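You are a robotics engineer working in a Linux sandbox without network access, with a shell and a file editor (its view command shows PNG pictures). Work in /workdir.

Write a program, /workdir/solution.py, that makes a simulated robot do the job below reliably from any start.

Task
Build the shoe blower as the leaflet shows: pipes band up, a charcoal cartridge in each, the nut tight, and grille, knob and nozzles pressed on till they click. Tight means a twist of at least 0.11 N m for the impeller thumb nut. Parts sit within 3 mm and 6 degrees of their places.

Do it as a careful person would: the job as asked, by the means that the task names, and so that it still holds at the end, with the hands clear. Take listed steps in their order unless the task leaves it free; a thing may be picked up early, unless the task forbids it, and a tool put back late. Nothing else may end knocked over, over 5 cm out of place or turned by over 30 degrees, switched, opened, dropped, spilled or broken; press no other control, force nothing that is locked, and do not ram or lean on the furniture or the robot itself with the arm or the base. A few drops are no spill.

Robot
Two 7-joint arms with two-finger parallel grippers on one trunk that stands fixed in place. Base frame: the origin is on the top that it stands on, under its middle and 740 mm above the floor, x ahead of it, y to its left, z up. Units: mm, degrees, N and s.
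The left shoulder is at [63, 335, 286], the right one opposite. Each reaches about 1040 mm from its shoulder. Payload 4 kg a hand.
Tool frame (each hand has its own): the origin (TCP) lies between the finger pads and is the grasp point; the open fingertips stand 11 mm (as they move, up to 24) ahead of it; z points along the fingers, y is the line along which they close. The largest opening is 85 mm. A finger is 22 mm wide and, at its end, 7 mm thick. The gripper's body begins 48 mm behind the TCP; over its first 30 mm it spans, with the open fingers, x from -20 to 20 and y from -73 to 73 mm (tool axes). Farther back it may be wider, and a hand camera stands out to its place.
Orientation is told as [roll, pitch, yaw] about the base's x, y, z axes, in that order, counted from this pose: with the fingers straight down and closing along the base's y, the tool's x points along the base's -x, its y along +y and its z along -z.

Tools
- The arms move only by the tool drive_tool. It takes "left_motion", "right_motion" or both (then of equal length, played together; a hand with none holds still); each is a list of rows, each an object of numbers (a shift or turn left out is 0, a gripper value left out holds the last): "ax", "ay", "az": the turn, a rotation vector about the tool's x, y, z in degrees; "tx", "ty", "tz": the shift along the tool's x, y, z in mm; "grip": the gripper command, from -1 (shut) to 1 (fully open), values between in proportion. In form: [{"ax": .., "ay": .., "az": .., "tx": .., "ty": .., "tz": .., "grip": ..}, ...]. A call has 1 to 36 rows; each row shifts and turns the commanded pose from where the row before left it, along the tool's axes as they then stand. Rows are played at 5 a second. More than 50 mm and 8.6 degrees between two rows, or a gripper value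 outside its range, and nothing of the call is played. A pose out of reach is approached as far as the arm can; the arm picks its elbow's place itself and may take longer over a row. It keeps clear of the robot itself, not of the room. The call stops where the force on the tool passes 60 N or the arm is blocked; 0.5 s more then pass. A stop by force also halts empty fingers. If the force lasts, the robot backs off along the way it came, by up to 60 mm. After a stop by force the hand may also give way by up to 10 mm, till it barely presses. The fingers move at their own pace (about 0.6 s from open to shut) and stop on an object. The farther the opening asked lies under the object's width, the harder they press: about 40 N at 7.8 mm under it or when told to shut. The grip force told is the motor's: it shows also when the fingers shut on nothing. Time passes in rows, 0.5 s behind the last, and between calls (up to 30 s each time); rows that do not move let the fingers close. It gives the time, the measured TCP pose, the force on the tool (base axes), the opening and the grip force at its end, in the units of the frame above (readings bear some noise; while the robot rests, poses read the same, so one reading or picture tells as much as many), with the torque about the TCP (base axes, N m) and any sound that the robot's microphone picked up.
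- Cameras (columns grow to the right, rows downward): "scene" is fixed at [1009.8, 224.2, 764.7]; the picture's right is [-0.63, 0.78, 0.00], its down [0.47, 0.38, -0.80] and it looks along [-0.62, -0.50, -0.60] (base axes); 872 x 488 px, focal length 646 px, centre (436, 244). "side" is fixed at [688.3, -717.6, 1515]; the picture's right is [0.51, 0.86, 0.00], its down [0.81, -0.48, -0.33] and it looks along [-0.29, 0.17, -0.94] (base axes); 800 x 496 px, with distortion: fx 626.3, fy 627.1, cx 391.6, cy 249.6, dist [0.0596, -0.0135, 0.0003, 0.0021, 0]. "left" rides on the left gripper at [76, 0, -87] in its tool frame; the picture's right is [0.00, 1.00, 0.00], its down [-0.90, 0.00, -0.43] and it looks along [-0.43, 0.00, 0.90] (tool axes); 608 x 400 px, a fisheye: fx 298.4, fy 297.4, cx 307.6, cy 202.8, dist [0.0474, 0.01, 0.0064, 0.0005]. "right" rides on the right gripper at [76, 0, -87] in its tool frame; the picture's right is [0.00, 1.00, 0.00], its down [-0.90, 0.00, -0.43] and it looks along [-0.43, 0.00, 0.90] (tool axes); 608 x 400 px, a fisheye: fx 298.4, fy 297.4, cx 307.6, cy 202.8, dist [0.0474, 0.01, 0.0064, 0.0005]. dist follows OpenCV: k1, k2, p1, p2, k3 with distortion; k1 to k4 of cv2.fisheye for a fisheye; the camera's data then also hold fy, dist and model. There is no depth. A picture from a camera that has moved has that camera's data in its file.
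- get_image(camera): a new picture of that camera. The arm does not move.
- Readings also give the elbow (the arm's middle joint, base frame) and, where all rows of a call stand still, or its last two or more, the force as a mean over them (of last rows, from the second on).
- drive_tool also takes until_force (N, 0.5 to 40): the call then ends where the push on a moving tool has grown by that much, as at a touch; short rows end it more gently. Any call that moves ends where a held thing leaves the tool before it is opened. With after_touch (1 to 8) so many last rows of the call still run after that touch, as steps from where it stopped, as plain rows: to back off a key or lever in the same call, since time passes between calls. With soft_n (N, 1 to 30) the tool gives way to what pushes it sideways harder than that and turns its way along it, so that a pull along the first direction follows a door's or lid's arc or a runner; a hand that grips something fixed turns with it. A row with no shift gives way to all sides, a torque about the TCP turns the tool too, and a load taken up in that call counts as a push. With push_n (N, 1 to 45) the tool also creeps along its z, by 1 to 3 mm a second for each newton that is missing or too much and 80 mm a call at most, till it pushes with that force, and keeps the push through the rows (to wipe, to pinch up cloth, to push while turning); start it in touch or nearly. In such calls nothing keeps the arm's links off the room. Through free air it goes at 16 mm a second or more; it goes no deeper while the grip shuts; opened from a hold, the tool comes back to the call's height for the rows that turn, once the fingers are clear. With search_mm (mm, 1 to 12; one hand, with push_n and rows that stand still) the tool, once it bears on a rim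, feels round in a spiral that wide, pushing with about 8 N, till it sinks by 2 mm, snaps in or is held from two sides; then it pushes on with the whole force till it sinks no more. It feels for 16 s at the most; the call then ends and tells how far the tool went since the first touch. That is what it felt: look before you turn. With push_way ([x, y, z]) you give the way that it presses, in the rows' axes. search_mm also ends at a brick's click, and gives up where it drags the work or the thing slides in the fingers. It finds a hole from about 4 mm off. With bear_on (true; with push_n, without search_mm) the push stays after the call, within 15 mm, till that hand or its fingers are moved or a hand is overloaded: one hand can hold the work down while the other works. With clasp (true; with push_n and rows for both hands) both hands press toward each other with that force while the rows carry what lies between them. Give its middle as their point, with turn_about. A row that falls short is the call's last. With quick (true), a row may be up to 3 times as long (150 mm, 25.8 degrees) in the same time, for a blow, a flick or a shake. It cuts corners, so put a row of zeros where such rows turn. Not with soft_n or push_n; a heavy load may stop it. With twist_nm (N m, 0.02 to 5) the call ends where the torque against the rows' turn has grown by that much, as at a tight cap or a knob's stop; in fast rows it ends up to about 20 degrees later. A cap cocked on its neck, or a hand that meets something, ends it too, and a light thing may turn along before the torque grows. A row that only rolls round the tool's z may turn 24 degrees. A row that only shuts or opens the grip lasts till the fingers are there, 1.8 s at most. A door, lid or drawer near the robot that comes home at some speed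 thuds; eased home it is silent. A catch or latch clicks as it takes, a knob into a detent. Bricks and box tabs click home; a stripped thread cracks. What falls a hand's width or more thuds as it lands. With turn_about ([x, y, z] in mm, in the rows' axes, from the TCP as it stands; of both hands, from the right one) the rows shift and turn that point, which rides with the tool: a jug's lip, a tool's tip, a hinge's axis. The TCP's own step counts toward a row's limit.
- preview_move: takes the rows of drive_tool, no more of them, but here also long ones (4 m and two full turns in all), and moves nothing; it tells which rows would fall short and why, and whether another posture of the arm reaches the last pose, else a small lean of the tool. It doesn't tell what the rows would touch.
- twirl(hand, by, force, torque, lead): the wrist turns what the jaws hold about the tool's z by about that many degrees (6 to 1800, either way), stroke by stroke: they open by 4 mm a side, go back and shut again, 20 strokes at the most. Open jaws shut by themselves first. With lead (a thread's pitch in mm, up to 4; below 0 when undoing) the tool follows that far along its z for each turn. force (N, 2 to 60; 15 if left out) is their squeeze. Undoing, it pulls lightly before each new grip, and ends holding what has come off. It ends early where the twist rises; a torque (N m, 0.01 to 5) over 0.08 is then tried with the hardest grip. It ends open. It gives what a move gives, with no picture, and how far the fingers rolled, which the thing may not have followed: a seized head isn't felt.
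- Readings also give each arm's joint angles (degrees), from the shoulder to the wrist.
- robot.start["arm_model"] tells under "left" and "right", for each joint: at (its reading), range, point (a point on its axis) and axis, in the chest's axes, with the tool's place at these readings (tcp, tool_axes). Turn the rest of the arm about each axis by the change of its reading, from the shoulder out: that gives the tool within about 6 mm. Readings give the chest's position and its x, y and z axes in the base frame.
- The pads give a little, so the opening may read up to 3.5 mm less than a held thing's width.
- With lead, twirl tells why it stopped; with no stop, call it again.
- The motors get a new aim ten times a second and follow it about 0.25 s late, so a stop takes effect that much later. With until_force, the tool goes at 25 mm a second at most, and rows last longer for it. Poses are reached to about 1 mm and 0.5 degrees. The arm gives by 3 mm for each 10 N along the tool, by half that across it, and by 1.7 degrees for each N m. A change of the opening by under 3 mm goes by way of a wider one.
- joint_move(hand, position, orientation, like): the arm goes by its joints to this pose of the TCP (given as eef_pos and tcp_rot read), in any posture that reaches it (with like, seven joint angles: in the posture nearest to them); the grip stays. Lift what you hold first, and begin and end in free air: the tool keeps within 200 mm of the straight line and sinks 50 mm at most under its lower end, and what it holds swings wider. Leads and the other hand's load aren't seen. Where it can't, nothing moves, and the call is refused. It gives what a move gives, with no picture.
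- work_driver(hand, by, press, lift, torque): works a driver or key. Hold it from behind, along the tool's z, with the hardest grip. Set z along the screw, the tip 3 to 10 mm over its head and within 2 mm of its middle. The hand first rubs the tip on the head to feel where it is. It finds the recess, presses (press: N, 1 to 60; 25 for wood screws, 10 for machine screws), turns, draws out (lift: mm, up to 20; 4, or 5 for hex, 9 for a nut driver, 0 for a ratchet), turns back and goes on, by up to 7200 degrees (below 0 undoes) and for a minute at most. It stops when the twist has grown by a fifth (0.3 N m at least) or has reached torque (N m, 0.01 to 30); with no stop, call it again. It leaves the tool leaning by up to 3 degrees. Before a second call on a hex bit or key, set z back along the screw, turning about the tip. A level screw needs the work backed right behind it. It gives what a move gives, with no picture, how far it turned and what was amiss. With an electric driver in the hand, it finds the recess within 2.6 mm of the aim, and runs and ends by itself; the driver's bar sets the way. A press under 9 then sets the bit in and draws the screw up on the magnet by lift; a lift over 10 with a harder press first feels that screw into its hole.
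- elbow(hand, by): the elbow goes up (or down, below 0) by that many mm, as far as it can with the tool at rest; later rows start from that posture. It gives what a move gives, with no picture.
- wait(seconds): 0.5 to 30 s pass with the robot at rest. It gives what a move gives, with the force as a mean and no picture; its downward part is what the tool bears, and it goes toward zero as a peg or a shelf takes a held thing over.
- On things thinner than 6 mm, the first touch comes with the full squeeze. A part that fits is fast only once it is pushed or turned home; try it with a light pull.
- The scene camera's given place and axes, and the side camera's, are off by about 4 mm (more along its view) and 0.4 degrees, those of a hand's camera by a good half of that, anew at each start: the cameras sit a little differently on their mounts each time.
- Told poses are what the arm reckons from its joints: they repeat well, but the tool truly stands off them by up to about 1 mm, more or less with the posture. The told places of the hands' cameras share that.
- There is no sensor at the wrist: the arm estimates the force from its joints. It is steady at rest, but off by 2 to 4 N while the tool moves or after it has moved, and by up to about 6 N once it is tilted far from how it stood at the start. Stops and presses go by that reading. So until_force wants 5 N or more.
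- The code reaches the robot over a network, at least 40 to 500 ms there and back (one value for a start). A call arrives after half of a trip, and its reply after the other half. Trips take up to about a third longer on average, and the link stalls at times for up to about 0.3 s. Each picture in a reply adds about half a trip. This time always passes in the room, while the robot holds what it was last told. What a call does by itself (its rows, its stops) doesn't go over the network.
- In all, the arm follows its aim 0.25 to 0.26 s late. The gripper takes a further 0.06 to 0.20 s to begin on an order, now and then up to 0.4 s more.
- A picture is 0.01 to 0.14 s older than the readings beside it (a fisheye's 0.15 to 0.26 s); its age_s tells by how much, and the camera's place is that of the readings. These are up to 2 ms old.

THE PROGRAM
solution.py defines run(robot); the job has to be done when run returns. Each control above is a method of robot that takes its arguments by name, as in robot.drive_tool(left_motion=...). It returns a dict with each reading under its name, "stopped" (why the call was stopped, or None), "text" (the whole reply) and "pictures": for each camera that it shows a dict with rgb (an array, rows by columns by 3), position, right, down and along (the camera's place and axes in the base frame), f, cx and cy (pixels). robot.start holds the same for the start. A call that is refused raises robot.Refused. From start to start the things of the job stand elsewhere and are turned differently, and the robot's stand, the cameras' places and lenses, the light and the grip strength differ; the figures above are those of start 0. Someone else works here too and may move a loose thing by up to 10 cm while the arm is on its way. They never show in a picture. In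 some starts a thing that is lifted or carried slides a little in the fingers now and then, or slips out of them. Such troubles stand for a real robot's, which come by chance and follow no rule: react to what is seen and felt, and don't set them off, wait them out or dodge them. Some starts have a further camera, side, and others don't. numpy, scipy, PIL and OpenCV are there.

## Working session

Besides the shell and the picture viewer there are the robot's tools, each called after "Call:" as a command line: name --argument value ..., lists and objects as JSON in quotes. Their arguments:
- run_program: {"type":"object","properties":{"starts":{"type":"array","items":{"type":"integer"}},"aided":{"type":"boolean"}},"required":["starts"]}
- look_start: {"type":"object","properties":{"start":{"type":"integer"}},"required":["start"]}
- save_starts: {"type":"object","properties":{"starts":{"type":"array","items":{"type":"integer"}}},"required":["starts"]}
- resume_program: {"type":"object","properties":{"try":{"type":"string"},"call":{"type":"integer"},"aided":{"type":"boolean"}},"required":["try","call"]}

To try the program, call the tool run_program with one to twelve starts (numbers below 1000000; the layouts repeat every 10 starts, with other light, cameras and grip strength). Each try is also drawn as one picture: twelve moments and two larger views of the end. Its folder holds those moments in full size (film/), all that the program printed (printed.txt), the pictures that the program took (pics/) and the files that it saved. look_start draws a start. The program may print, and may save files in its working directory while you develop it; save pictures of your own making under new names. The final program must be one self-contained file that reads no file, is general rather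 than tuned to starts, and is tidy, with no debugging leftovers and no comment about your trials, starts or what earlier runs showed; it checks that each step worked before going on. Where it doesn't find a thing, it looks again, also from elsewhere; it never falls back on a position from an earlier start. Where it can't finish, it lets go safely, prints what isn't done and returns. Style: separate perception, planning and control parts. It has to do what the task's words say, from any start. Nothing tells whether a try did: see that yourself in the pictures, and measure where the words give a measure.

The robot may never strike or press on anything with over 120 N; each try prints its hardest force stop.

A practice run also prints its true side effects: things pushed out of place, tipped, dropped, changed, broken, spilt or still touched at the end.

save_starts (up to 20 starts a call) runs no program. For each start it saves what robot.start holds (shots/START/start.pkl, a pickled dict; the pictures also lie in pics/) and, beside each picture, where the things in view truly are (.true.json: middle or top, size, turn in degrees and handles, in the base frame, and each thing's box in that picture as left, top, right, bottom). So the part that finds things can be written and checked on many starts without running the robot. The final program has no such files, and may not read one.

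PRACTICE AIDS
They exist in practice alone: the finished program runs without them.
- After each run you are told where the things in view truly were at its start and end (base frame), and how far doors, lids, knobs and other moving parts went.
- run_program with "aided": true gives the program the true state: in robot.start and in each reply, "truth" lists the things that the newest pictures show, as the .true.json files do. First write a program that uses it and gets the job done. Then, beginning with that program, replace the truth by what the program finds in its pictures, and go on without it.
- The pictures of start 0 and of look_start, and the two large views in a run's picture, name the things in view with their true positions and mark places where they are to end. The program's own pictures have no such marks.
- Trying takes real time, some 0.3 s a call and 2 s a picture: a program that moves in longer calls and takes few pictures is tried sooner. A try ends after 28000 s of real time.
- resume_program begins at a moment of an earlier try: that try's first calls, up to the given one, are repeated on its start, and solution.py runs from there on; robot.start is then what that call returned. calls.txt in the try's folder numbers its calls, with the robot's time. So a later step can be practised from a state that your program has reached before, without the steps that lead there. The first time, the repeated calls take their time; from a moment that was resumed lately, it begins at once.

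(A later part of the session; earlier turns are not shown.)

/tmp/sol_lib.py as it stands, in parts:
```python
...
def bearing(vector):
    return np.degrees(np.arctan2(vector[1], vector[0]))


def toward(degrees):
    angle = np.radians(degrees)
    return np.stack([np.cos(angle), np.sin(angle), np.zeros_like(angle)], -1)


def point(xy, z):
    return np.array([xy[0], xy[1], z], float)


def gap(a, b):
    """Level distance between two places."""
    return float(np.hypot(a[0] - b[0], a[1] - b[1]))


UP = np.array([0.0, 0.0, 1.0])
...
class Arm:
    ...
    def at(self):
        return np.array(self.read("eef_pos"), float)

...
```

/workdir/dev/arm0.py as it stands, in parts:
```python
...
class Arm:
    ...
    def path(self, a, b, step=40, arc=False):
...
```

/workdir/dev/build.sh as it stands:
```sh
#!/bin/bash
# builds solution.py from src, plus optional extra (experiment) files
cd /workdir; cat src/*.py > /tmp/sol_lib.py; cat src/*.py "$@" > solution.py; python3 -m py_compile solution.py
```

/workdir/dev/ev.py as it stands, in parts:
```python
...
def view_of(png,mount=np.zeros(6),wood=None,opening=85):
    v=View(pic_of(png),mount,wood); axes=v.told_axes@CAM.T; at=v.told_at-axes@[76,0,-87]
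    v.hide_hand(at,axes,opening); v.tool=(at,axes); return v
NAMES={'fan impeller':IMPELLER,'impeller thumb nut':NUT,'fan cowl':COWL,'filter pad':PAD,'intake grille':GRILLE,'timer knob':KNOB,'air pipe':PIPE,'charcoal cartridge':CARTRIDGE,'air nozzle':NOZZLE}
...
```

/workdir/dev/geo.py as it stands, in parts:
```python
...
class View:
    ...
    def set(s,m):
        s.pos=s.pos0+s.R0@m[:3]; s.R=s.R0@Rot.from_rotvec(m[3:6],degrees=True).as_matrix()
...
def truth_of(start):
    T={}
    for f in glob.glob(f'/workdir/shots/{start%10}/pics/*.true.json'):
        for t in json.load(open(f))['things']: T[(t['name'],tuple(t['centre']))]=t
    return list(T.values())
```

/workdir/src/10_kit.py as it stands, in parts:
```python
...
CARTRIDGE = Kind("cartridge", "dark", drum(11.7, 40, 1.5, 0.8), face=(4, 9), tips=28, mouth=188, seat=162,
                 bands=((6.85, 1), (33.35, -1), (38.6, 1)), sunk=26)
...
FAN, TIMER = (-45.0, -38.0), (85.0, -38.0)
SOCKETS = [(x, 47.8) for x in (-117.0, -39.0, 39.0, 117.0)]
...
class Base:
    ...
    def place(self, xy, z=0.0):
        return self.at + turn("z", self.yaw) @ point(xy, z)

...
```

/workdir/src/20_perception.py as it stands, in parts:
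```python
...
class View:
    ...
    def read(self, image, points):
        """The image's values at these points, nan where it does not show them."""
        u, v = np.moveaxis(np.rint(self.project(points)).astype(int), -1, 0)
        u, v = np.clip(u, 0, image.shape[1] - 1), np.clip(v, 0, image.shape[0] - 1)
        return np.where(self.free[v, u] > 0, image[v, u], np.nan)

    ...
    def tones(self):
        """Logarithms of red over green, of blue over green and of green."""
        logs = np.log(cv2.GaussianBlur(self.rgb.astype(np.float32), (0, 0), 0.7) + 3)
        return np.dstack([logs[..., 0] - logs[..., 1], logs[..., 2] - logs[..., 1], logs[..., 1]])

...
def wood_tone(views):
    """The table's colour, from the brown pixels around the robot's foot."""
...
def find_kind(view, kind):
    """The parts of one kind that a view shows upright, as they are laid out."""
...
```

```bash
cd /workdir && cat dev/ev.py dev/t_detect.py dev/vm.py dev/x0.py && cat dev/geo.py | head -60; ls runs runs/011_start17 runs/010_start7 | head -120
```

```text
import sys; sys.path[:0]=['/workdir/dev','/tmp']
from geo import pic_of, truth_of, glob, pickle, json
from sol_lib import *
import time
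np.set_printoptions(precision=2,suppress=True,linewidth=200)
CAM=np.array([[0,-.9026,-.4305],[1,0,0],[0,-.4305,.9026]])  # camera axes (columns) in the tool frame
def view_of(png,mount=np.zeros(6),wood=None,opening=85):
    v=View(pic_of(png),mount,wood); axes=v.told_axes@CAM.T; at=v.told_at-axes@[76,0,-87]
    v.hide_hand(at,axes,opening); v.tool=(at,axes); return v
NAMES={'fan impeller':IMPELLER,'impeller thumb nut':NUT,'fan cowl':COWL,'filter pad':PAD,'intake grille':GRILLE,'timer knob':KNOB,'air pipe':PIPE,'charcoal cartridge':CARTRIDGE,'air nozzle':NOZZLE}
def draw(v,outline,at,axes=np.eye(3),im=None,scale=1,col=(255,0,255)):
    im=cv2.resize(v.rgb,None,fx=scale,fy=scale,interpolation=cv2.INTER_CUBIC) if im is None else im
    for p in v.project(at+outline[:,:3]@axes.T): cv2.circle(im,tuple(int(round((k+.5)*scale-.5)) for k in p),0 if scale<3 else 1,col,-1)
    return im
import sys; sys.path.insert(0,'/workdir/dev')
from ev import *
for st in [0,11,2,13,4,15,6,17,8,19]:
    F=sorted(glob.glob(f'/workdir/runs/005_start{st}/pics/*right.png'))[1:]
    V=[view_of(f) for f in F]; w=wood_tone(V[1:4]); T=truth_of(st)
    for v in V: v.wood=w
    tb=[t for t in T if t['name']=='blower base'][0]; t0=time.time(); B=[]
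    for v in V[1:6]:
        b,f=measure_base([v],search_base(v),[]); B.append((f.support*f.seen,b)); 
        print(f"  ({gap(b.at,tb['centre']):.0f}mm {wrap(b.yaw-tb['yaw']):.0f}d s{f.support:.2f} v{f.seen:.2f})",end='')
    print(' t',round((time.time()-t0)/5,1)); base=max(B,key=lambda b:b[0])[1]; t0=time.time()
    hits={}; false=[]; noz=[]
    for i,v in enumerate(V):
        for p in find_parts(v,base,[]):
            m=[t for t in T if NAMES.get(t['name']) is p.kind and gap(t['centre'],p.at)<12]
            if m: hits.setdefault((p.kind.name,tuple(m[0]['centre'][:2])),[]).append((i,round(p.score,2)))
            elif p.kind is NOZZLE: noz.append(p.at[:2])
            else: false.append(f"{i}:{p.kind.name[:4]}({p.at[0]:.0f},{p.at[1]:.0f}){p.score:.2f}")
    cl=[]
    for n in noz:
        for c in cl:
            if gap(c[0],n)<12: c.append(n); break
        else: cl.append([n])
    H=lambda t:hits.get((NAMES[t['name']].name,tuple(t['centre'][:2])),[])
    print(st,'t',round((time.time()-t0)/len(V),1),' '.join(f"{NAMES[t['name']].name[:3]}:{sum(1 for i,_ in H(t) if i<8)}/{len(H(t))}" for t in T if t['name'] in NAMES),'noz',[len(c) for c in cl],'FALSE',*false)
import sys,glob,pickle,re
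from PIL import Image, ImageDraw
# montage of pickled views: vm.py RUN regex [cols] [crop]
d,pat=sys.argv[1],sys.argv[2]; cols=int(sys.argv[3]) if len(sys.argv)>3 else 5
crop=tuple(map(int,sys.argv[4].split(','))) if len(sys.argv)>4 else (144,100,464,390)
F=[f for f in sorted(glob.glob(f'/workdir/runs/{d}/v*.pkl')) if re.search(pat,f.split('/')[-1])]
w,h=crop[2]-crop[0],crop[3]-crop[1]; W=Image.new('RGB',(w*cols,h*((len(F)+cols-1)//cols)))
for k,f in enumerate(F):
    i=Image.fromarray(pickle.load(open(f,'rb'))['pic']['rgb']).crop(crop); ImageDraw.Draw(i).text((3,3),f.split('/')[-1][:-4],fill=(255,0,255)); W.paste(i,((k%cols)*w,(k//cols)*h))
W.save('/tmp/m.png')
import pickle
np.set_printoptions(precision=2,suppress=True,linewidth=200)
LOG=open('log.txt','w')
def log(*a): print(*a,file=LOG,flush=True)
NAMES={'fan impeller':IMPELLER,'impeller thumb nut':NUT,'fan cowl':COWL,'filter pad':PAD,'intake grille':GRILLE,'timer knob':KNOB,'air pipe':PIPE,'charcoal cartridge':CARTRIDGE,'air nozzle':NOZZLE}
class X:
    def __init__(s,robot):
        s.robot=robot; s.R=Arm(robot,'right'); s.L=Arm(robot,'left'); s.mount=np.zeros(6); s.wood=np.array([.35,-.4,4.6]); s.n=0
        s.truth=robot.start.get('truth',[]); s.cols=[]
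    def say(s,tag,text=False):
        R=s.R; r=R.reading
        log(f"{tag:14s} t={r['clock']:.1f} at",R.at,'aim-at',(R.aim_at-R.at).round(1),'F',R.read('ft_force'),'T',R.read('torque'),'op',R.read('opening'),R.read('grasp_force'),'|',(r['stopped'] or '').split(';')[0].replace('(right hand)','').replace('the force on the tool changed by as much as was asked','FORCE'),{k:v for k,v in r.items() if not k.startswith(('left','right','chest','stopped')) and k not in('text','pictures','truth','clock','stopped','arm_model')})
        if text: log('      TEXT',' / '.join(l for l in r['text'].split('\n') if not l.startswith(('left_','right_','chest'))))
    def look(s,tag='',hide=True):
        r=s.robot.get_image(camera='right'); v=View(r['pictures']['right'],s.mount,s.wood)
        if hide: v.hide_hand(s.R.at,s.R.axes,s.R.read('opening'))
        s.last=r.get('truth',[]); s.n+=1
        pickle.dump(dict(pic=r['pictures']['right'],at=s.R.at,axes=s.R.axes,op=s.R.read('opening'),tag=tag,truth=s.last,mount=s.mount),open(f'v{s.n:03d}_{tag}.pkl','wb'))
        return v
    def tell(s,*names):
        for t in s.last:
            if any(n in t['name'] for n in names): log('      truth',{k:v for k,v in t.items() if k not in('box','size')})
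    def grip(s,op):
        s.R.drive([{'grip':op/42.5-1}])
    def over(s,at,z,heading,back=0,lean=0,opening=None):
        R=s.R; p=Pose(point(at,z)-back*toward(heading),heading,lean)
        top=max(z,R.aim_at[2],200)
        ps=R.path(R.pose,replace(R.pose,at=point(R.aim_at,top)))+R.path(replace(R.pose,at=point(R.aim_at,top)),replace(p,at=point(p.at,top)),arc=True)+R.path(replace(p,at=point(p.at,top)),p)
        R.follow(ps,settle=2,opening=opening); R.rests+=1; R.sync(1/R.rests)
    def az(s,at): return bearing(at[:2]-s.R.shoulder)
    def calibrate(s):
        t=[t for t in s.truth if t['name']=='blower base'][0]; s.base=Base(point(t['centre'],0),t['yaw'])
        V=[]
        for rel in (-135,-45,45,135):
            s.over(s.base.at,190,s.az(s.base.at)+rel,back=0); V.append(s.look('cal'))
        f=measure_base(V,s.base,[],mount=np.zeros(6)); s.mount=f.mount; s.base=Base(f.at,bearing(f.axes[:,0])); log('cal',f)
        s.wood=wood_tone(V)
    def rebase(s,v):
        f=measure_base([v],s.base,s.cols,(3,1.5,1.5)); s.base=Base(f.at,bearing(f.axes[:,0])); log('   base',f.at,round(bearing(f.axes[:,0]),2),round(f.support,2),round(f.seen,2))
    def pick(s,kind,at,z,heading,op_close=0,wide=16,lean=0):
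        R=s.R; op=min(85,2*kind.radius+wide)
        s.over(at,kind.foot+kind.height+70,heading,back=10,opening=85,lean=lean); v=s.look('see_'+kind.name[:4])
        f=measure_part(v,kind,centre_on_edges(v,kind,at,4.5)); log('   part',kind.name,f.at,round(f.support,2))
        R.go(Pose(point(f.at,kind.foot+kind.height+35),heading,lean),opening=op)
        R.go(Pose(point(f.at,z),heading,lean),step=10,settle=1,free=False); s.say('down'); s.look('down_'+kind.name[:4])
        s.grip(op_close); s.say('shut'); s.look('shut_'+kind.name[:4])
        R.go(R.pose.shifted(UP*(kind.height+30)),step=15,settle=1,free=False); s.say('up'); s.look('up_'+kind.name[:4]); s.tell(kind.name)
        return f.at
    def where(s,kind,k=0):
        t=[t for t in s.truth if NAMES.get(t['name']) is kind][k]; return point(t['centre'],kind.foot)
    def put(s,kind,xy,z_above,z_end,h,force=10,lean=0,at=None):
        R=s.R; t=s.base.place(xy)
        s.over(t,z_above+15,h,lean=lean); s.rebase(s.look('hover')); t=s.base.place(xy)
        R.go(Pose(point(t,z_above),h,lean),settle=2,free=False); s.say('above'); s.look('above'); s.tell(kind.name)
        R.go(Pose(point(t,z_end),h,lean),step=2,until_force=force,free=False); s.say('touch'); s.look('in'); s.tell(kind.name)
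        return t
    def leave(s,kind,h,rise=60,lean=0):
        R=s.R; s.grip(min(85,2*kind.radius+16)); s.say('open'); R.go(R.pose.shifted(UP*rise),step=20,settle=2,free=False); s.say('up'); s.look('done'); s.tell(kind.name)
import numpy as np, cv2, pickle, glob
from scipy.spatial.transform import Rotation as Rot
from scipy.optimize import least_squares
from scipy.ndimage import map_coordinates
class View:
    def __init__(s, p, mount=np.zeros(6)):
        s.p=p; s.rgb=p['rgb']; s.pos0=np.array(p['position'],float)
        R=np.array([p['right'],p['down'],p['along']],float).T
        u,_,vt=np.linalg.svd(R); s.R0=u@vt
        s.fx=p['f']; s.fy=p.get('fy',p['f']); s.cx=p['cx']; s.cy=p['cy']; s.dist=np.array(p.get('dist',[0]*5)); s.model=p.get('model','radial')
        s.set(mount)
        s.img=cv2.GaussianBlur(s.rgb.astype(np.float32),(0,0),0.7)
    def set(s,m):
        s.pos=s.pos0+s.R0@m[:3]; s.R=s.R0@Rot.from_rotvec(m[3:6],degrees=True).as_matrix()
    def project(s,P):
        c=(P-s.pos)@s.R
        if s.model=='fisheye':
            r=np.hypot(c[...,0],c[...,1])+1e-9; t=np.arctan2(r,c[...,2]); k=s.dist; t2=t*t
            d=t*(1+t2*(k[0]+t2*(k[1]+t2*(k[2]+t2*k[3]))))/r
            x,y=c[...,0]*d,c[...,1]*d
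        else:
            x,y=c[...,0]/c[...,2],c[...,1]/c[...,2]; r2=x*x+y*y; k=s.dist
            g=1+r2*(k[0]+r2*(k[1]+r2*k[4]))
            x,y=x*g+2*k[2]*x*y+k[3]*(r2+2*x*x), y*g+k[2]*(r2+2*y*y)+2*k[3]*x*y
        return np.stack([s.fx*x+s.cx,s.fy*y+s.cy],-1)
    def sample(s,P):
        uv=s.project(P).astype(np.float32)
        return cv2.remap(s.img,uv[...,0],uv[...,1],cv2.INTER_LINEAR)
    def ortho(s,c,z,half,res,yaw=0):
        a=np.arange(-half[0],half[0],res); b=np.arange(-half[1],half[1],res)
        A,B=np.meshgrid(a,-b); t=np.radians(yaw)
        P=np.stack([c[0]+A*np.cos(t)-B*np.sin(t),c[1]+A*np.sin(t)+B*np.cos(t),np.full_like(A,z)],-1)
        return s.sample(P)
def load(d):
    out=[]
    for f in sorted(glob.glob(d+'/shot*.pkl')):
        r=pickle.load(open(f,'rb')); out+= [View(p) for p in r['pictures'].values()]
    return out

def rays(s,uv):
    x=(uv[...,0]-s.cx)/s.fx; y=(uv[...,1]-s.cy)/s.fy
    d=np.hypot(x,y)+1e-12; t=d.copy(); k=s.dist
    for _ in range(8):
        t2=t*t; t=d/(1+t2*(k[0]+t2*(k[1]+t2*(k[2]+t2*k[3]))))
    return np.stack([x/d*np.sin(t),y/d*np.sin(t),np.cos(t)],-1)
def hit(s,ray,z):
    d=ray@s.R.T; t=(z-s.pos[2])/d[...,2]
    return s.pos+d*t[...,None]
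def trace(s,P,N,reach,sign,thr=3,chan=None,step=0.15):
    t=np.arange(-reach,reach+1e-6,step)
    Q=P[:,None,:]+N[:,None,:]*t[None,:,None]
    uv=s.project(Q); img=s.img.mean(2) if chan is None else s.img@np.array(chan,np.float32)
    prof=map_coordinates(img,[uv[...,1],uv[...,0]],order=3,mode='nearest')
    px=np.linalg.norm(uv[:,-1]-uv[:,0],axis=1)/(len(t)-1)
    g=sign*np.gradient(prof,axis=1)/px[:,None]
    k=g[:,1:-1].argmax(1)+1; i=np.arange(len(P))
    a,b,c=g[i,k-1],g[i,k],g[i,k+1]
    ok=(b>thr)&(b>=a)&(b>=c)&(uv[...,0].min(1)>2)&(uv[...,0].max(1)<605)&(uv[...,1].min(1)>2)&(uv[...,1].max(1)<397)
    fing=(uv[i,k,1]>228)&(np.abs(uv[i,k,0]-307)>85) | (uv[i,k,1]>355)
    ok&=~fing
runs:
002_start7
003_start7
004_start7
005_start0
005_start11
005_start13
005_start15
005_start17
005_start19
005_start2
005_start4
005_start6
005_start8
006_start7
007_start7
008_start7
009_start7
010_start7
011_start17

runs/010_start7:
calls.txt
film
film.png
log.txt
pics
printed.txt
solution.py
v001_see_filt.pkl
v002_down_filt.pkl
v003_shut_filt.pkl
v004_up_filt.pkl
v005_hover.pkl
v006_above.pkl
v007_in.pkl
v008_done.pkl
v009_see_gril.pkl
v010_down_gril.pkl
v011_shut_gril.pkl
v012_up_gril.pkl
v013_hover.pkl
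v014_above.pkl
v015_in.pkl
v016_done.pkl
v017_see_pipe.pkl
v018_down_pipe.pkl
v019_shut_pipe.pkl
v020_up_pipe.pkl
v021_hover.pkl
v022_above.pkl
v023_in.pkl
v024_done.pkl
v025_see_cart.pkl
v026_down_cart.pkl
v027_shut_cart.pkl
v028_up_cart.pkl
v029_hover.pkl
v030_above.pkl
v031_in.pkl
v032_done.pkl
v033_see_nozz.pkl
v034_down_nozz.pkl
v035_shut_nozz.pkl
v036_up_nozz.pkl
v037_hover.pkl
v038_above.pkl
v039_in.pkl
v040_p.pkl
v041_p.pkl
v042_done.pkl

runs/011_start17:
calls.txt
data.pkl
film
film.png
pics
printed.txt
solution.py
```

View /workdir/start0/pics/000_scene.png

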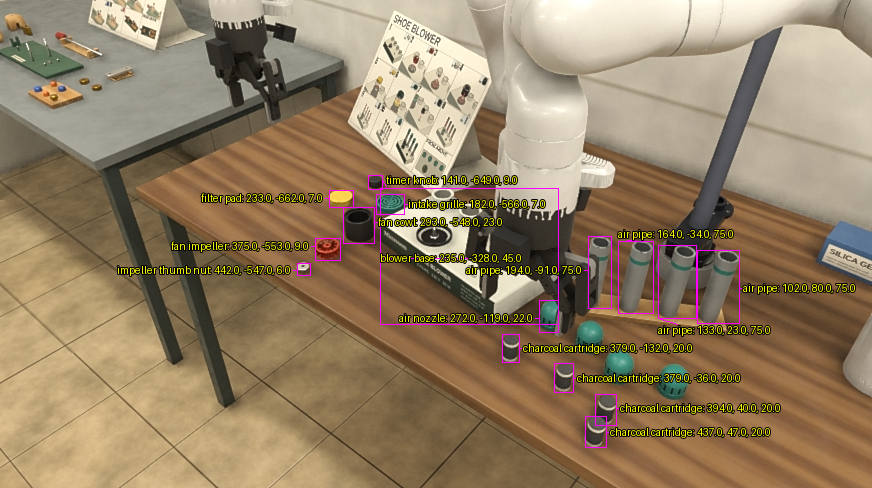

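```bash
cd /workdir && bash dev/build.sh && cat > /tmp/lay.py <<'E'
import sys; sys.path.insert(0,'/workdir/dev')
from ev import *
import matplotlib; matplotlib.use('Agg')
E
python3 /tmp/lay.py 2>&1 | tail -1; cat runs/010_start7/log.txt | tail -42 | cut -c1-260; python3 - <<'E'
import sys; sys.path.insert(0,'/workdir/dev')
from ev import *
for t in truth_of(0): print({k:v for k,v in t.items() if k!='box'})
E
```

```text
ModuleNotFoundError: No module named 'matplotlib'
down           t=461.6 at [318.6 -26.6  51.8] aim-at [ 0.3 -0.8  0.2] F [0.5, -0.7, 1.8] T [0.31, 0.03, 0.19] op 40.0 0.1 |  {}
shut           t=463.3 at [318.7 -26.7  52.6] aim-at [ 0.2 -0.7 -0.6] F [0.5, -0.6, 2.5] T [0.31, 0.02, 0.11] op 23.2 32.8 |  {}
up             t=465.6 at [318.7 -27.2 122.7] aim-at [ 0.2 -0.2 -0.7] F [0.0, -1.0, -0.9] T [0.33, -0.01, -0.04] op 23.2 33.1 |  {}
      truth {'name': 'charcoal cartridge', 'centre': [318.0, -28.0, 90.0], 'yaw': 149.0, 'tilt': 1, 'foot_top_z': [70.0, 110.0]}
      truth {'name': 'charcoal cartridge', 'centre': [326.0, 49.0, 20.0], 'yaw': 110.0, 'tilt': 0, 'foot_top_z': [0.0, 40.0]}
      truth {'name': 'charcoal cartridge', 'centre': [276.0, 140.0, 20.0], 'yaw': 114.0, 'tilt': 0, 'foot_top_z': [0.0, 40.0]}
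      truth {'name': 'charcoal cartridge', 'centre': [131.0, 107.0, 20.0], 'yaw': 111.0, 'tilt': 0, 'foot_top_z': [0.0, 40.0]}
   base [ 443.35 -174.02   -0.09] 132.16 0.94 1.0
above          t=471.8 at [ 381.3 -177.2  250. ] aim-at [0.4 0.  0. ] F [0.9, -0.5, 0.2] T [0.33, 0.31, 0.03] op 23.2 32.8 |  {}
      truth {'name': 'charcoal cartridge', 'centre': [380.0, -178.0, 218.0], 'yaw': 142.0, 'tilt': 1, 'foot_top_z': [198.0, 238.0]}
      truth {'name': 'charcoal cartridge', 'centre': [326.0, 49.0, 20.0], 'yaw': 110.0, 'tilt': 0, 'foot_top_z': [0.0, 40.0]}
      truth {'name': 'charcoal cartridge', 'centre': [276.0, 140.0, 20.0], 'yaw': 114.0, 'tilt': 0, 'foot_top_z': [0.0, 40.0]}
      truth {'name': 'charcoal cartridge', 'centre': [131.0, 107.0, 20.0], 'yaw': 111.0, 'tilt': 0, 'foot_top_z': [0.0, 40.0]}
touch          t=477.3 at [ 382.4 -177.3  214.4] aim-at [0. 0. 0.] F [0.6, -1.6, -0.5] T [0.43, 0.06, -0.04] op 23.2 32.9 | stopped in row 22 : FORCE {}
      truth {'name': 'charcoal cartridge', 'centre': [381.0, -178.0, 182.0], 'yaw': 142.0, 'tilt': 1, 'foot_top_z': [162.0, 202.0]}
      truth {'name': 'charcoal cartridge', 'centre': [326.0, 49.0, 20.0], 'yaw': 110.0, 'tilt': 0, 'foot_top_z': [0.0, 40.0]}
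      truth {'name': 'charcoal cartridge', 'centre': [276.0, 140.0, 20.0], 'yaw': 114.0, 'tilt': 0, 'foot_top_z': [0.0, 40.0]}
      truth {'name': 'charcoal cartridge', 'centre': [131.0, 107.0, 20.0], 'yaw': 111.0, 'tilt': 0, 'foot_top_z': [0.0, 40.0]}
open           t=478.8 at [ 381.  -177.3  214.6] aim-at [ 1.4  0.  -0.2] F [0.5, -1.1, -0.3] T [0.34, 0.16, -0.05] op 40.0 0.0 |  {}
up             t=480.6 at [ 381.9 -177.2  274.1] aim-at [ 0.5 -0.1  0.3] F [0.3, -0.5, -0.6] T [0.2, 0.16, 0.07] op 40.0 0.0 |  {}
      truth {'name': 'charcoal cartridge', 'centre': [381.0, -178.0, 182.0], 'yaw': 141.0, 'tilt': 0, 'foot_top_z': [162.0, 202.0]}
      truth {'name': 'charcoal cartridge', 'centre': [326.0, 49.0, 20.0], 'yaw': 110.0, 'tilt': 0, 'foot_top_z': [0.0, 40.0]}
      truth {'name': 'charcoal cartridge', 'centre': [276.0, 140.0, 20.0], 'yaw': 114.0, 'tilt': 0, 'foot_top_z': [0.0, 40.0]}
      truth {'name': 'charcoal cartridge', 'centre': [131.0, 107.0, 20.0], 'yaw': 111.0, 'tilt': 0, 'foot_top_z': [0.0, 40.0]}
   part nozzle [254.93  39.29   0.14] 0.71
down           t=489.1 at [255.3  38.9  28.4] aim-at [-0.4  0.4 -0.4] F [0.7, -0.9, 0.4] T [0.26, 0.08, -0.09] op 57.2 0.2 |  {}
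shut           t=491.3 at [255.4  38.8  28.2] aim-at [-0.5  0.5 -0.2] F [0.4, -1.0, 0.2] T [0.33, 0.13, -0.09] op 40.8 32.6 |  {}
up             t=493.6 at [255.1  38.8 102.9] aim-at [-0.2  0.5 -0.4] F [0.1, 0.7, -1.1] T [0.25, -0.03, -0.06] op 40.8 31.9 |  {}
      truth {'name': 'air nozzle', 'centre': [249.0, -59.0, 22.0], 'yaw': 122.0, 'tilt': 0, 'foot_top_z': [0.0, 45.0]}
      truth {'name': 'air nozzle', 'centre': [255.0, 40.0, 97.0], 'yaw': 134.0, 'tilt': 0, 'foot_top_z': [75.0, 119.0]}
   base [ 442.98 -174.29   -0.46] 132.19 0.99 1.0
above          t=500.5 at [ 381.5 -177.5  228.1] aim-at [-0.1  0.  -0.1] F [0.4, 0.7, 0.5] T [-0.04, 0.11, 0.21] op 40.8 32.8 |  {}
      truth {'name': 'air nozzle', 'centre': [249.0, -59.0, 22.0], 'yaw': 122.0, 'tilt': 0, 'foot_top_z': [0.0, 45.0]}
touch          t=503.2 at [ 382.  -177.5  219. ] aim-at [0. 0. 0.] F [-1.3, -0.6, 1.7] T [0.18, -0.11, 0.03] op 40.8 32.8 | stopped in row 8 : FORCE {}
      truth {'name': 'air nozzle', 'centre': [249.0, -59.0, 22.0], 'yaw': 122.0, 'tilt': 0, 'foot_top_z': [0.0, 45.0]}
again15        t=505.4 at [ 382.4 -177.6  214.9] aim-at [-0.4  0.1 -5.9] F [-2.0, -0.6, 14.4] T [0.03, -0.21, -0.08] op 40.8 32.7 |  {}
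      truth {'name': 'air nozzle', 'centre': [249.0, -59.0, 22.0], 'yaw': 122.0, 'tilt': 0, 'foot_top_z': [0.0, 45.0]}
again20        t=507.5 at [ 383.  -177.   207.4] aim-at [-1.  -0.5 -8.4] F [-0.9, 0.0, 19.2] T [0.07, -0.05, 0.25] op 40.8 32.4 |  {}
      truth {'name': 'air nozzle', 'centre': [249.0, -59.0, 22.0], 'yaw': 122.0, 'tilt': 0, 'foot_top_z': [0.0, 45.0]}
open           t=509.8 at [ 382.8 -176.9  207.4] aim-at [-0.8 -0.6 -8.4] F [0.3, 0.2, 2.7] T [0.21, 0.03, 0.15] op 56.8 0.1 |  {}
up             t=511.6 at [ 381.4 -177.5  259.4] aim-at [ 0.6  0.  -0.4] F [-1.4, 0.3, -1.1] T [0.07, -0.08, -0.08] op 56.8 0.1 |  {}
      truth {'name': 'air nozzle', 'centre': [249.0, -59.0, 22.0], 'yaw': 122.0, 'tilt': 0, 'foot_top_z': [0.0, 45.0]}
{'name': 'blower base', 'centre': [235.0, -328.0, 45.0], 'size': [310.0, 167.0, 90.0], 'yaw': 81.0, 'tilt': 0, 'foot_top_z': [0.0, 90.0]}
{'name': 'fan impeller', 'centre': [375.0, -553.0, 9.0], 'size': [46.0, 46.0, 18.0], 'yaw': 103.0, 'tilt': 0, 'foot_top_z': [0.0, 18.0]}
{'name': 'fan cowl', 'centre': [293.0, -548.0, 23.0], 'size': [58.0, 58.0, 46.0], 'yaw': 105.0, 'tilt': 0, 'foot_top_z': [0.0, 46.0]}
{'name': 'filter pad', 'centre': [233.0, -662.0, 7.0], 'size': [49.0, 49.0, 14.0], 'yaw': 87.0, 'tilt': 0, 'foot_top_z': [0.0, 14.0]}
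{'name': 'air pipe', 'centre': [194.0, -91.0, 75.0], 'size': [32.0, 32.0, 130.0], 'yaw': 118.0, 'tilt': 0, 'foot_top_z': [10.0, 140.0]}
{'name': 'charcoal cartridge', 'centre': [379.0, -132.0, 20.0], 'size': [24.0, 24.0, 40.0], 'yaw': 97.0, 'tilt': 0, 'foot_top_z': [0.0, 40.0]}
{'name': 'air pipe', 'centre': [164.0, -34.0, 75.0], 'size': [32.0, 32.0, 130.0], 'yaw': 118.0, 'tilt': 0, 'foot_top_z': [10.0, 140.0]}
{'name': 'charcoal cartridge', 'centre': [379.0, -36.0, 20.0], 'size': [24.0, 24.0, 40.0], 'yaw': 117.0, 'tilt': 0, 'foot_top_z': [0.0, 40.0]}
{'name': 'air pipe', 'centre': [133.0, 23.0, 75.0], 'size': [32.0, 32.0, 130.0], 'yaw': 118.0, 'tilt': 0, 'foot_top_z': [10.0, 140.0]}
{'name': 'charcoal cartridge', 'centre': [394.0, 40.0, 20.0], 'size': [24.0, 24.0, 40.0], 'yaw': 100.0, 'tilt': 0, 'foot_top_z': [0.0, 40.0]}
{'name': 'air pipe', 'centre': [102.0, 80.0, 75.0], 'size': [32.0, 32.0, 130.0], 'yaw': 118.0, 'tilt': 0, 'foot_top_z': [10.0, 140.0]}
{'name': 'charcoal cartridge', 'centre': [437.0, 47.0, 20.0], 'size': [24.0, 24.0, 40.0], 'yaw': 83.0, 'tilt': 0, 'foot_top_z': [0.0, 40.0]}
{'name': 'impeller thumb nut', 'centre': [442.0, -547.0, 6.0], 'size': [22.0, 22.0, 12.0], 'yaw': 109.0, 'tilt': 0, 'foot_top_z': [0.0, 12.0]}
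{'name': 'intake grille', 'centre': [182.0, -566.0, 7.0], 'size': [58.0, 58.0, 14.0], 'yaw': 89.0, 'tilt': 0, 'foot_top_z': [0.0, 14.0]}
{'name': 'timer knob', 'centre': [141.0, -649.0, 9.0], 'size': [30.0, 30.0, 18.0], 'yaw': 97.0, 'tilt': 0, 'foot_top_z': [0.0, 18.0]}
{'name': 'air nozzle', 'centre': [272.0, -119.0, 22.0], 'size': [41.0, 41.0, 44.0], 'yaw': 77.0, 'tilt': 0, 'foot_top_z': [0.0, 45.0]}
```

```bash
cd /workdir && python3 dev/vm.py 010_start7 'v0(2[5-9]|3|4)' 6 164,110,444,390
```

```text
(no output)
```

View /tmp/m.png

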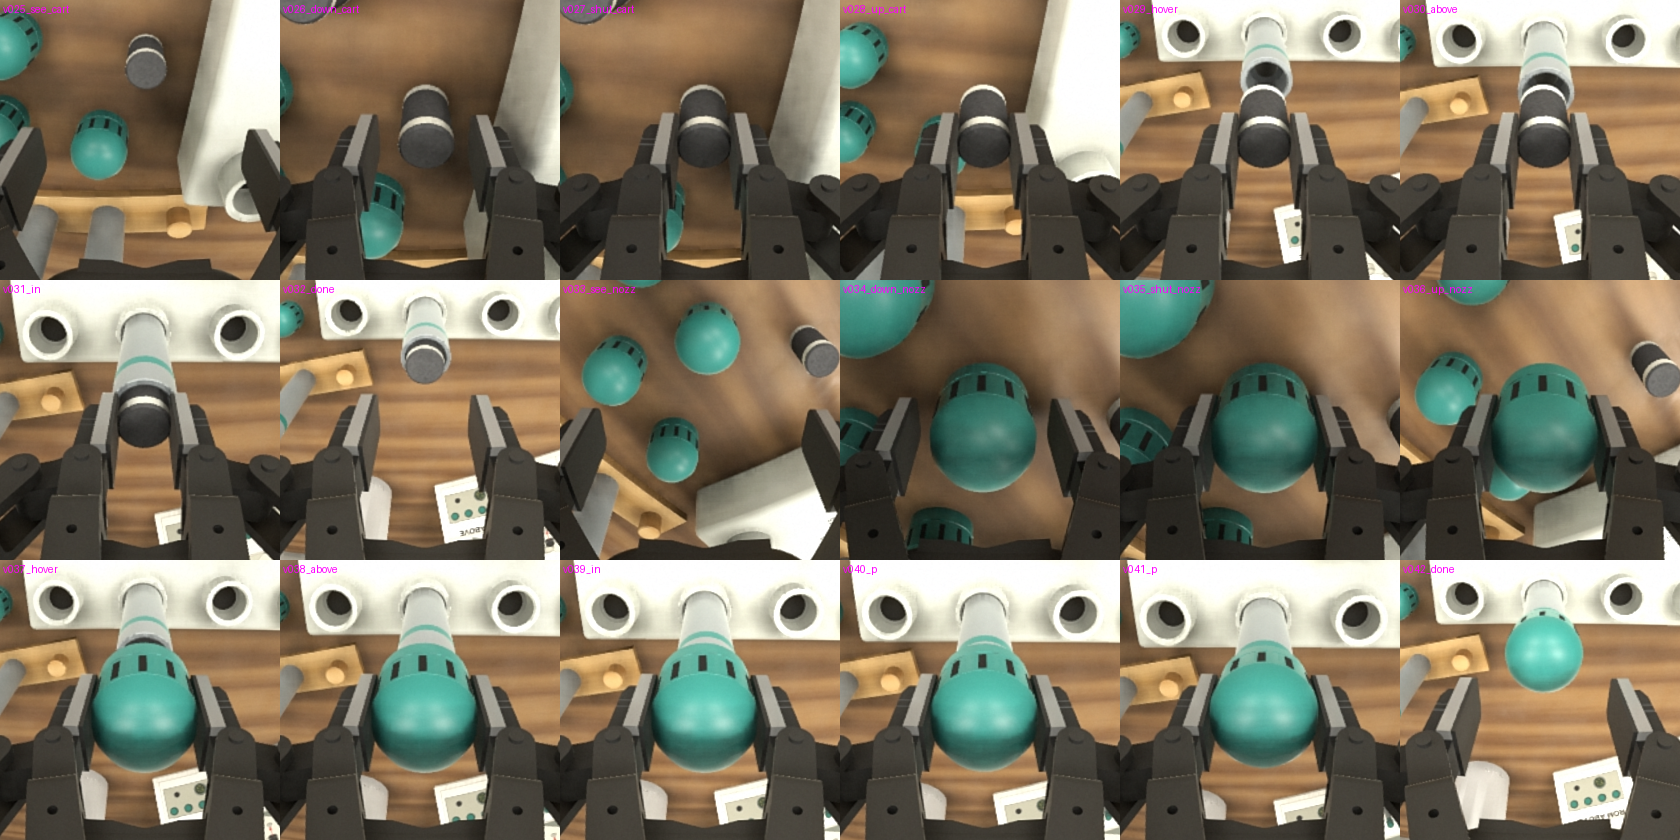

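```bash
cd /workdir && python3 - <<'E'
import sys; sys.path.insert(0,'/workdir/dev')
from ev import *
sh=np.array([60,-330,286.])
for st in range(10):
    T=truth_of(st)+truth_of(st+10); seen=set(); out=[]
    for t in truth_of(st):
        c=np.array(t['centre']); 
        if t['name']=='blower base':
            b=Base(point(c,0),t['yaw']); 
            out.append('BASE(%.0f,%.0f) y%.0f fan(%.0f,%.0f) tim(%.0f,%.0f) soc '%(gap(c,sh),bearing(c-sh),t['yaw'],gap(b.place(FAN),sh),bearing(b.place(FAN)-sh),gap(b.place(TIMER),sh),bearing(b.place(TIMER)-sh))+','.join('%.0f'%gap(b.place(s),sh) for s in SOCKETS)+'\n    ')
        elif t['name'] in NAMES: out.append('%s(%.0f,%.0f)'%(NAMES[t['name']].name[:3],gap(c,sh),bearing(c-sh)))
        else: out.append('['+t['name']+']')
    print(st,*out)
E
```

```text
0 BASE(175,1) y81 fan(211,-13) tim(240,20) soc 152,125,142,192
     imp(386,-35) cow(319,-43) fil(374,-62) pip(274,61) car(375,32) pip(314,71) car(434,43) pip(360,78) car(498,48) pip(412,84) car(533,45) nut(439,-30) gri(266,-63) kno(329,-76) noz(299,45)
1 BASE(278,-3) y72 fan(308,-13) tim(345,9) soc 226,224,247,290
     imp(435,-32) cow(367,-42) fil(520,-40) pip(132,41) car(483,26) pip(173,61) car(482,33) pip(225,72) car(426,34) pip(284,78) car(511,44) nut(476,-45) gri(300,-51) kno(256,-62) noz(306,56)
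2 BASE(259,-6) y81 fan(298,-15) tim(313,10) soc 234,212,218,249
     imp(432,-16) cow(382,-40) fil(494,-47) pip(150,77) car(374,31) pip(214,75) car(355,41) pip(279,74) car(545,38) pip(344,73) car(482,42) nut(510,-37) gri(300,-52) kno(429,-61) noz(304,53)
3 BASE(235,1) y92 fan(278,-8) tim(284,18) soc 224,192,190,218
     imp(443,-23) cow(377,-38) fil(471,-49) pip(245,62) car(402,42) pip(291,72) car(496,28) pip(342,79) car(363,37) pip(398,84) car(541,51) nut(470,-34) gri(321,-56) kno(311,-68) noz(409,20)
4 BASE(181,-3) y81 fan(220,-16) tim(242,17) soc 164,134,145,190
     imp(414,-35) cow(335,-44) fil(417,-57) pip(258,77) car(411,19) pip(323,77) car(431,39) pip(388,78) car(486,38) pip(453,78) car(480,52) nut(437,-43) gri(270,-62) kno(236,-78) noz(317,39)
5 BASE(188,-1) y101 fan(237,-10) tim(226,23) soc 208,157,136,156
     imp(394,-35) cow(321,-44) fil(481,-43) pip(236,71) car(422,31) pip(298,75) car(384,57) pip(361,78) car(404,40) pip(425,80) car(449,52) nut(452,-30) gri(257,-73) kno(327,-82) noz(350,14)
6 BASE(185,-2) y91 fan(229,-13) tim(235,20) soc 186,145,140,174
     imp(431,-32) cow(348,-44) fil(427,-55) pip(270,60) car(350,36) pip(322,68) car(441,43) pip(379,73) car(503,41) pip(437,77) car(506,48) nut(465,-44) gri(253,-57) kno(360,-63) noz(361,21)
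7 BASE(413,22) y132 fan(465,18) tim(430,35) soc 427,385,356,341
     imp(626,8) cow(539,2) fil(470,-10) pip(245,42) car(397,49) pip(241,57) car(463,55) pip(255,72) car(517,65) pip(282,85) car(443,81) nut(637,1) gri(355,-6) kno(404,-17) noz(330,55)
8 BASE(200,-8) y87 fan(245,-18) tim(247,13) soc 203,162,153,181
     imp(416,-24) cow(339,-46) fil(438,-39) pip(216,60) car(412,30) pip(274,68) car(420,43) pip(334,72) car(518,42) pip(395,76) car(566,50) nut(451,-49) gri(284,-57) kno(375,-70) noz(320,41)
9 BASE(220,-6) y84 fan(262,-16) tim(272,12) soc 209,177,177,208
     imp(419,-15) cow(367,-40) fil(403,-57) pip(140,72) car(339,39) pip(204,75) car(469,36) pip(269,77) car(545,40) pip(333,78) car(456,51) nut(514,-32) gri(315,-52) kno(351,-65) noz(388,17)
```

```bash
cd /workdir && python3 - <<'E'
import sys; sys.path.insert(0,'/workdir/dev')
from ev import *
# band statistics for true cartridges vs knob read as cartridge
for st in [0,11,2,13,4,15,6,17,8,19]:
    F=sorted(glob.glob(f'/workdir/runs/005_start{st}/pics/*right.png'))[1:]
    V=[view_of(f) for f in F]; w=wood_tone(V[1:4]); T=truth_of(st)
    tr=[];fa=[]
    for i,v in enumerate(V):
        v.wood=w
        for p in find_kind(v,CARTRIDGE):
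            if p.score<0.5: continue
            m=[t for t in T if t['name']=='charcoal cartridge' and gap(t['centre'],p.at)<12]
            way=(v.at-p.at)*(1,1,0); d=np.linalg.norm(way); b=bearing(way)
            wall=p.at+11.7*toward(b+np.array([-30,-15,0,15,30.]))
            L=lambda z:np.nanmean(v.read(v.tones[...,2],wall+z*UP))
            s=max(L(z) for z in (34.5,36,37.5))-L(22); s2=max(L(z) for z in (2.5,4,5.5))-L(22)
            slope=(d-11.7)/(v.at[2]-40)
            (tr if m else fa).append('%.2f:%.1f/%.1f'%(slope,s,s2))
    print(st,'T',*sorted(tr)[:14]); print('   F',*sorted(fa))
E
```

```text
0 T 0.05:-0.1/0.0 0.15:0.2/0.2 0.16:0.4/0.4 0.23:1.0/0.7 0.29:0.9/0.9 0.39:1.2/0.9 0.40:0.8/0.7 0.40:1.1/0.9 0.58:1.2/0.9 0.63:1.0/0.9 0.64:1.1/0.8 0.71:1.1/0.9 0.73:1.1/0.8 0.74:1.1/0.7
   F 0.24:0.5/0.5 0.32:0.3/0.5 0.35:0.7/0.9 0.93:0.1/0.2
11 T 0.13:0.2/0.3 0.33:0.6/0.5 0.33:0.8/0.6 0.35:1.0/0.9 0.41:0.9/0.7 0.48:1.0/0.7 0.49:1.0/0.9 0.55:1.0/0.8 0.63:1.0/0.8 0.65:1.0/0.9 0.69:1.0/0.8 0.71:1.0/0.8 0.97:1.1/0.9 1.26:1.0/0.8
   F 0.24:0.2/0.1
2 T 0.14:0.4/0.5 0.14:0.5/0.5 0.22:1.0/0.8 0.31:1.0/0.8 0.31:1.0/0.8 0.33:0.8/0.6 0.36:1.2/0.9 0.43:1.0/0.8 0.45:1.0/0.8 0.50:1.2/0.9 0.62:1.1/0.8 0.64:1.1/0.9 0.72:1.3/0.9 0.74:1.1/0.9
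   F 0.01:0.0/0.0 0.13:0.2/0.2 0.67:0.3/-0.1 0.73:0.2/0.1 0.80:0.2/-0.1 0.82:0.1/0.2 0.83:0.2/0.3 1.11:0.2/0.5 1.14:0.9/1.2
13 T 0.15:0.5/0.5 0.19:0.7/0.6 0.20:0.9/0.8 0.22:0.3/0.1 0.25:1.0/0.8 0.35:1.2/0.9 0.36:0.8/0.5 0.38:0.9/0.8 0.45:1.1/0.9 0.61:1.1/0.8 0.74:1.0/0.8 0.80:1.1/0.8 0.81:1.2/1.0 0.82:1.2/0.9
   F 0.25:0.6/0.5 0.30:0.3/0.2 0.31:0.3/0.2 0.49:0.9/1.0 0.73:0.3/0.3 0.75:0.1/0.0 0.76:0.4/0.3 0.78:0.1/0.2 1.23:0.1/0.4
4 T 0.02:-0.0/0.0 0.23:0.7/0.6 0.23:0.9/0.8 0.38:0.9/0.8 0.54:1.1/0.8 0.54:1.1/0.9 0.62:1.0/0.9 0.63:1.1/0.8 0.66:1.0/0.8 0.77:1.1/0.9 0.80:1.1/0.8 0.86:1.1/0.9 1.01:1.1/0.8 1.08:1.2/0.9
   F 0.71:0.1/0.2 0.74:0.1/0.2 0.78:0.3/0.3 0.93:0.2/0.4 1.04:0.3/0.2 1.19:0.7/0.0
15 T 0.05:-0.1/0.0 0.16:0.2/0.2 0.24:0.7/0.7 0.25:0.4/0.3 0.25:0.5/0.4 0.38:0.8/0.7 0.38:1.0/0.9 0.62:1.0/0.9 0.62:1.0/0.9 0.75:0.9/0.8 0.78:1.0/0.9 0.88:1.1/0.8 1.03:1.1/0.9 1.07:1.0/0.8
   F 0.25:0.6/0.7 0.40:0.5/0.7
6 T 0.06:-0.0/0.1 0.14:0.2/0.2 0.17:0.5/0.6 0.19:0.6/0.6 0.39:0.9/0.9 0.58:1.0/0.8 0.72:1.0/0.8 0.72:1.0/0.8 0.74:1.1/0.8 0.84:1.1/0.8 0.86:1.1/0.8 0.88:1.1/0.9 1.03:1.1/0.7 1.13:1.1/0.9
   F 0.17:0.2/0.4 0.25:0.2/0.1 0.30:0.3/0.4 0.95:0.1/0.1 1.09:0.7/1.0
17 T 0.08:0.0/0.0 0.16:0.6/0.5 0.17:0.3/0.2 0.34:0.8/0.6 0.59:1.1/0.9 0.62:1.0/0.8 0.95:1.2/0.9 0.96:-0.9/0.0 1.12:1.1/0.8 1.21:1.1/0.9
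   F 0.24:0.4/0.5 0.34:0.5/0.7 0.36:0.7/1.0 0.64:0.7/0.9 0.72:1.0/1.2 0.82:1.0/1.3 0.99:0.8/1.2
8 T 0.18:0.3/0.3 0.18:0.5/0.6 0.26:1.0/0.8 0.38:1.1/1.0 0.41:1.3/0.9 0.43:0.9/0.7 0.56:1.2/0.9 0.58:1.0/0.8 0.58:1.2/0.9 0.60:1.0/0.8 0.64:1.0/0.8 0.77:1.0/0.8 0.77:1.1/0.8 0.85:1.1/0.8
   F 0.18:0.2/0.2 0.36:0.4/0.4 0.38:0.5/0.6 0.43:0.7/0.9 0.75:0.8/1.1 0.85:0.1/0.1 1.08:0.2/0.3
19 T 0.02:-0.0/-0.0 0.15:0.3/0.3 0.19:0.9/0.6 0.23:1.0/0.6 0.28:0.7/0.7 0.28:0.9/0.8 0.38:0.8/0.5 0.49:0.9/0.8 0.53:0.9/0.8 0.74:1.0/0.8 0.75:1.2/0.9 0.76:1.0/0.9 0.77:1.2/0.9 0.86:1.1/0.8
   F 0.27:0.1/0.1 0.33:0.3/0.3 0.39:0.7/0.7 0.62:0.9/1.1 0.78:0.3/0.2 0.83:0.8/1.1 0.84:0.1/0.2
```

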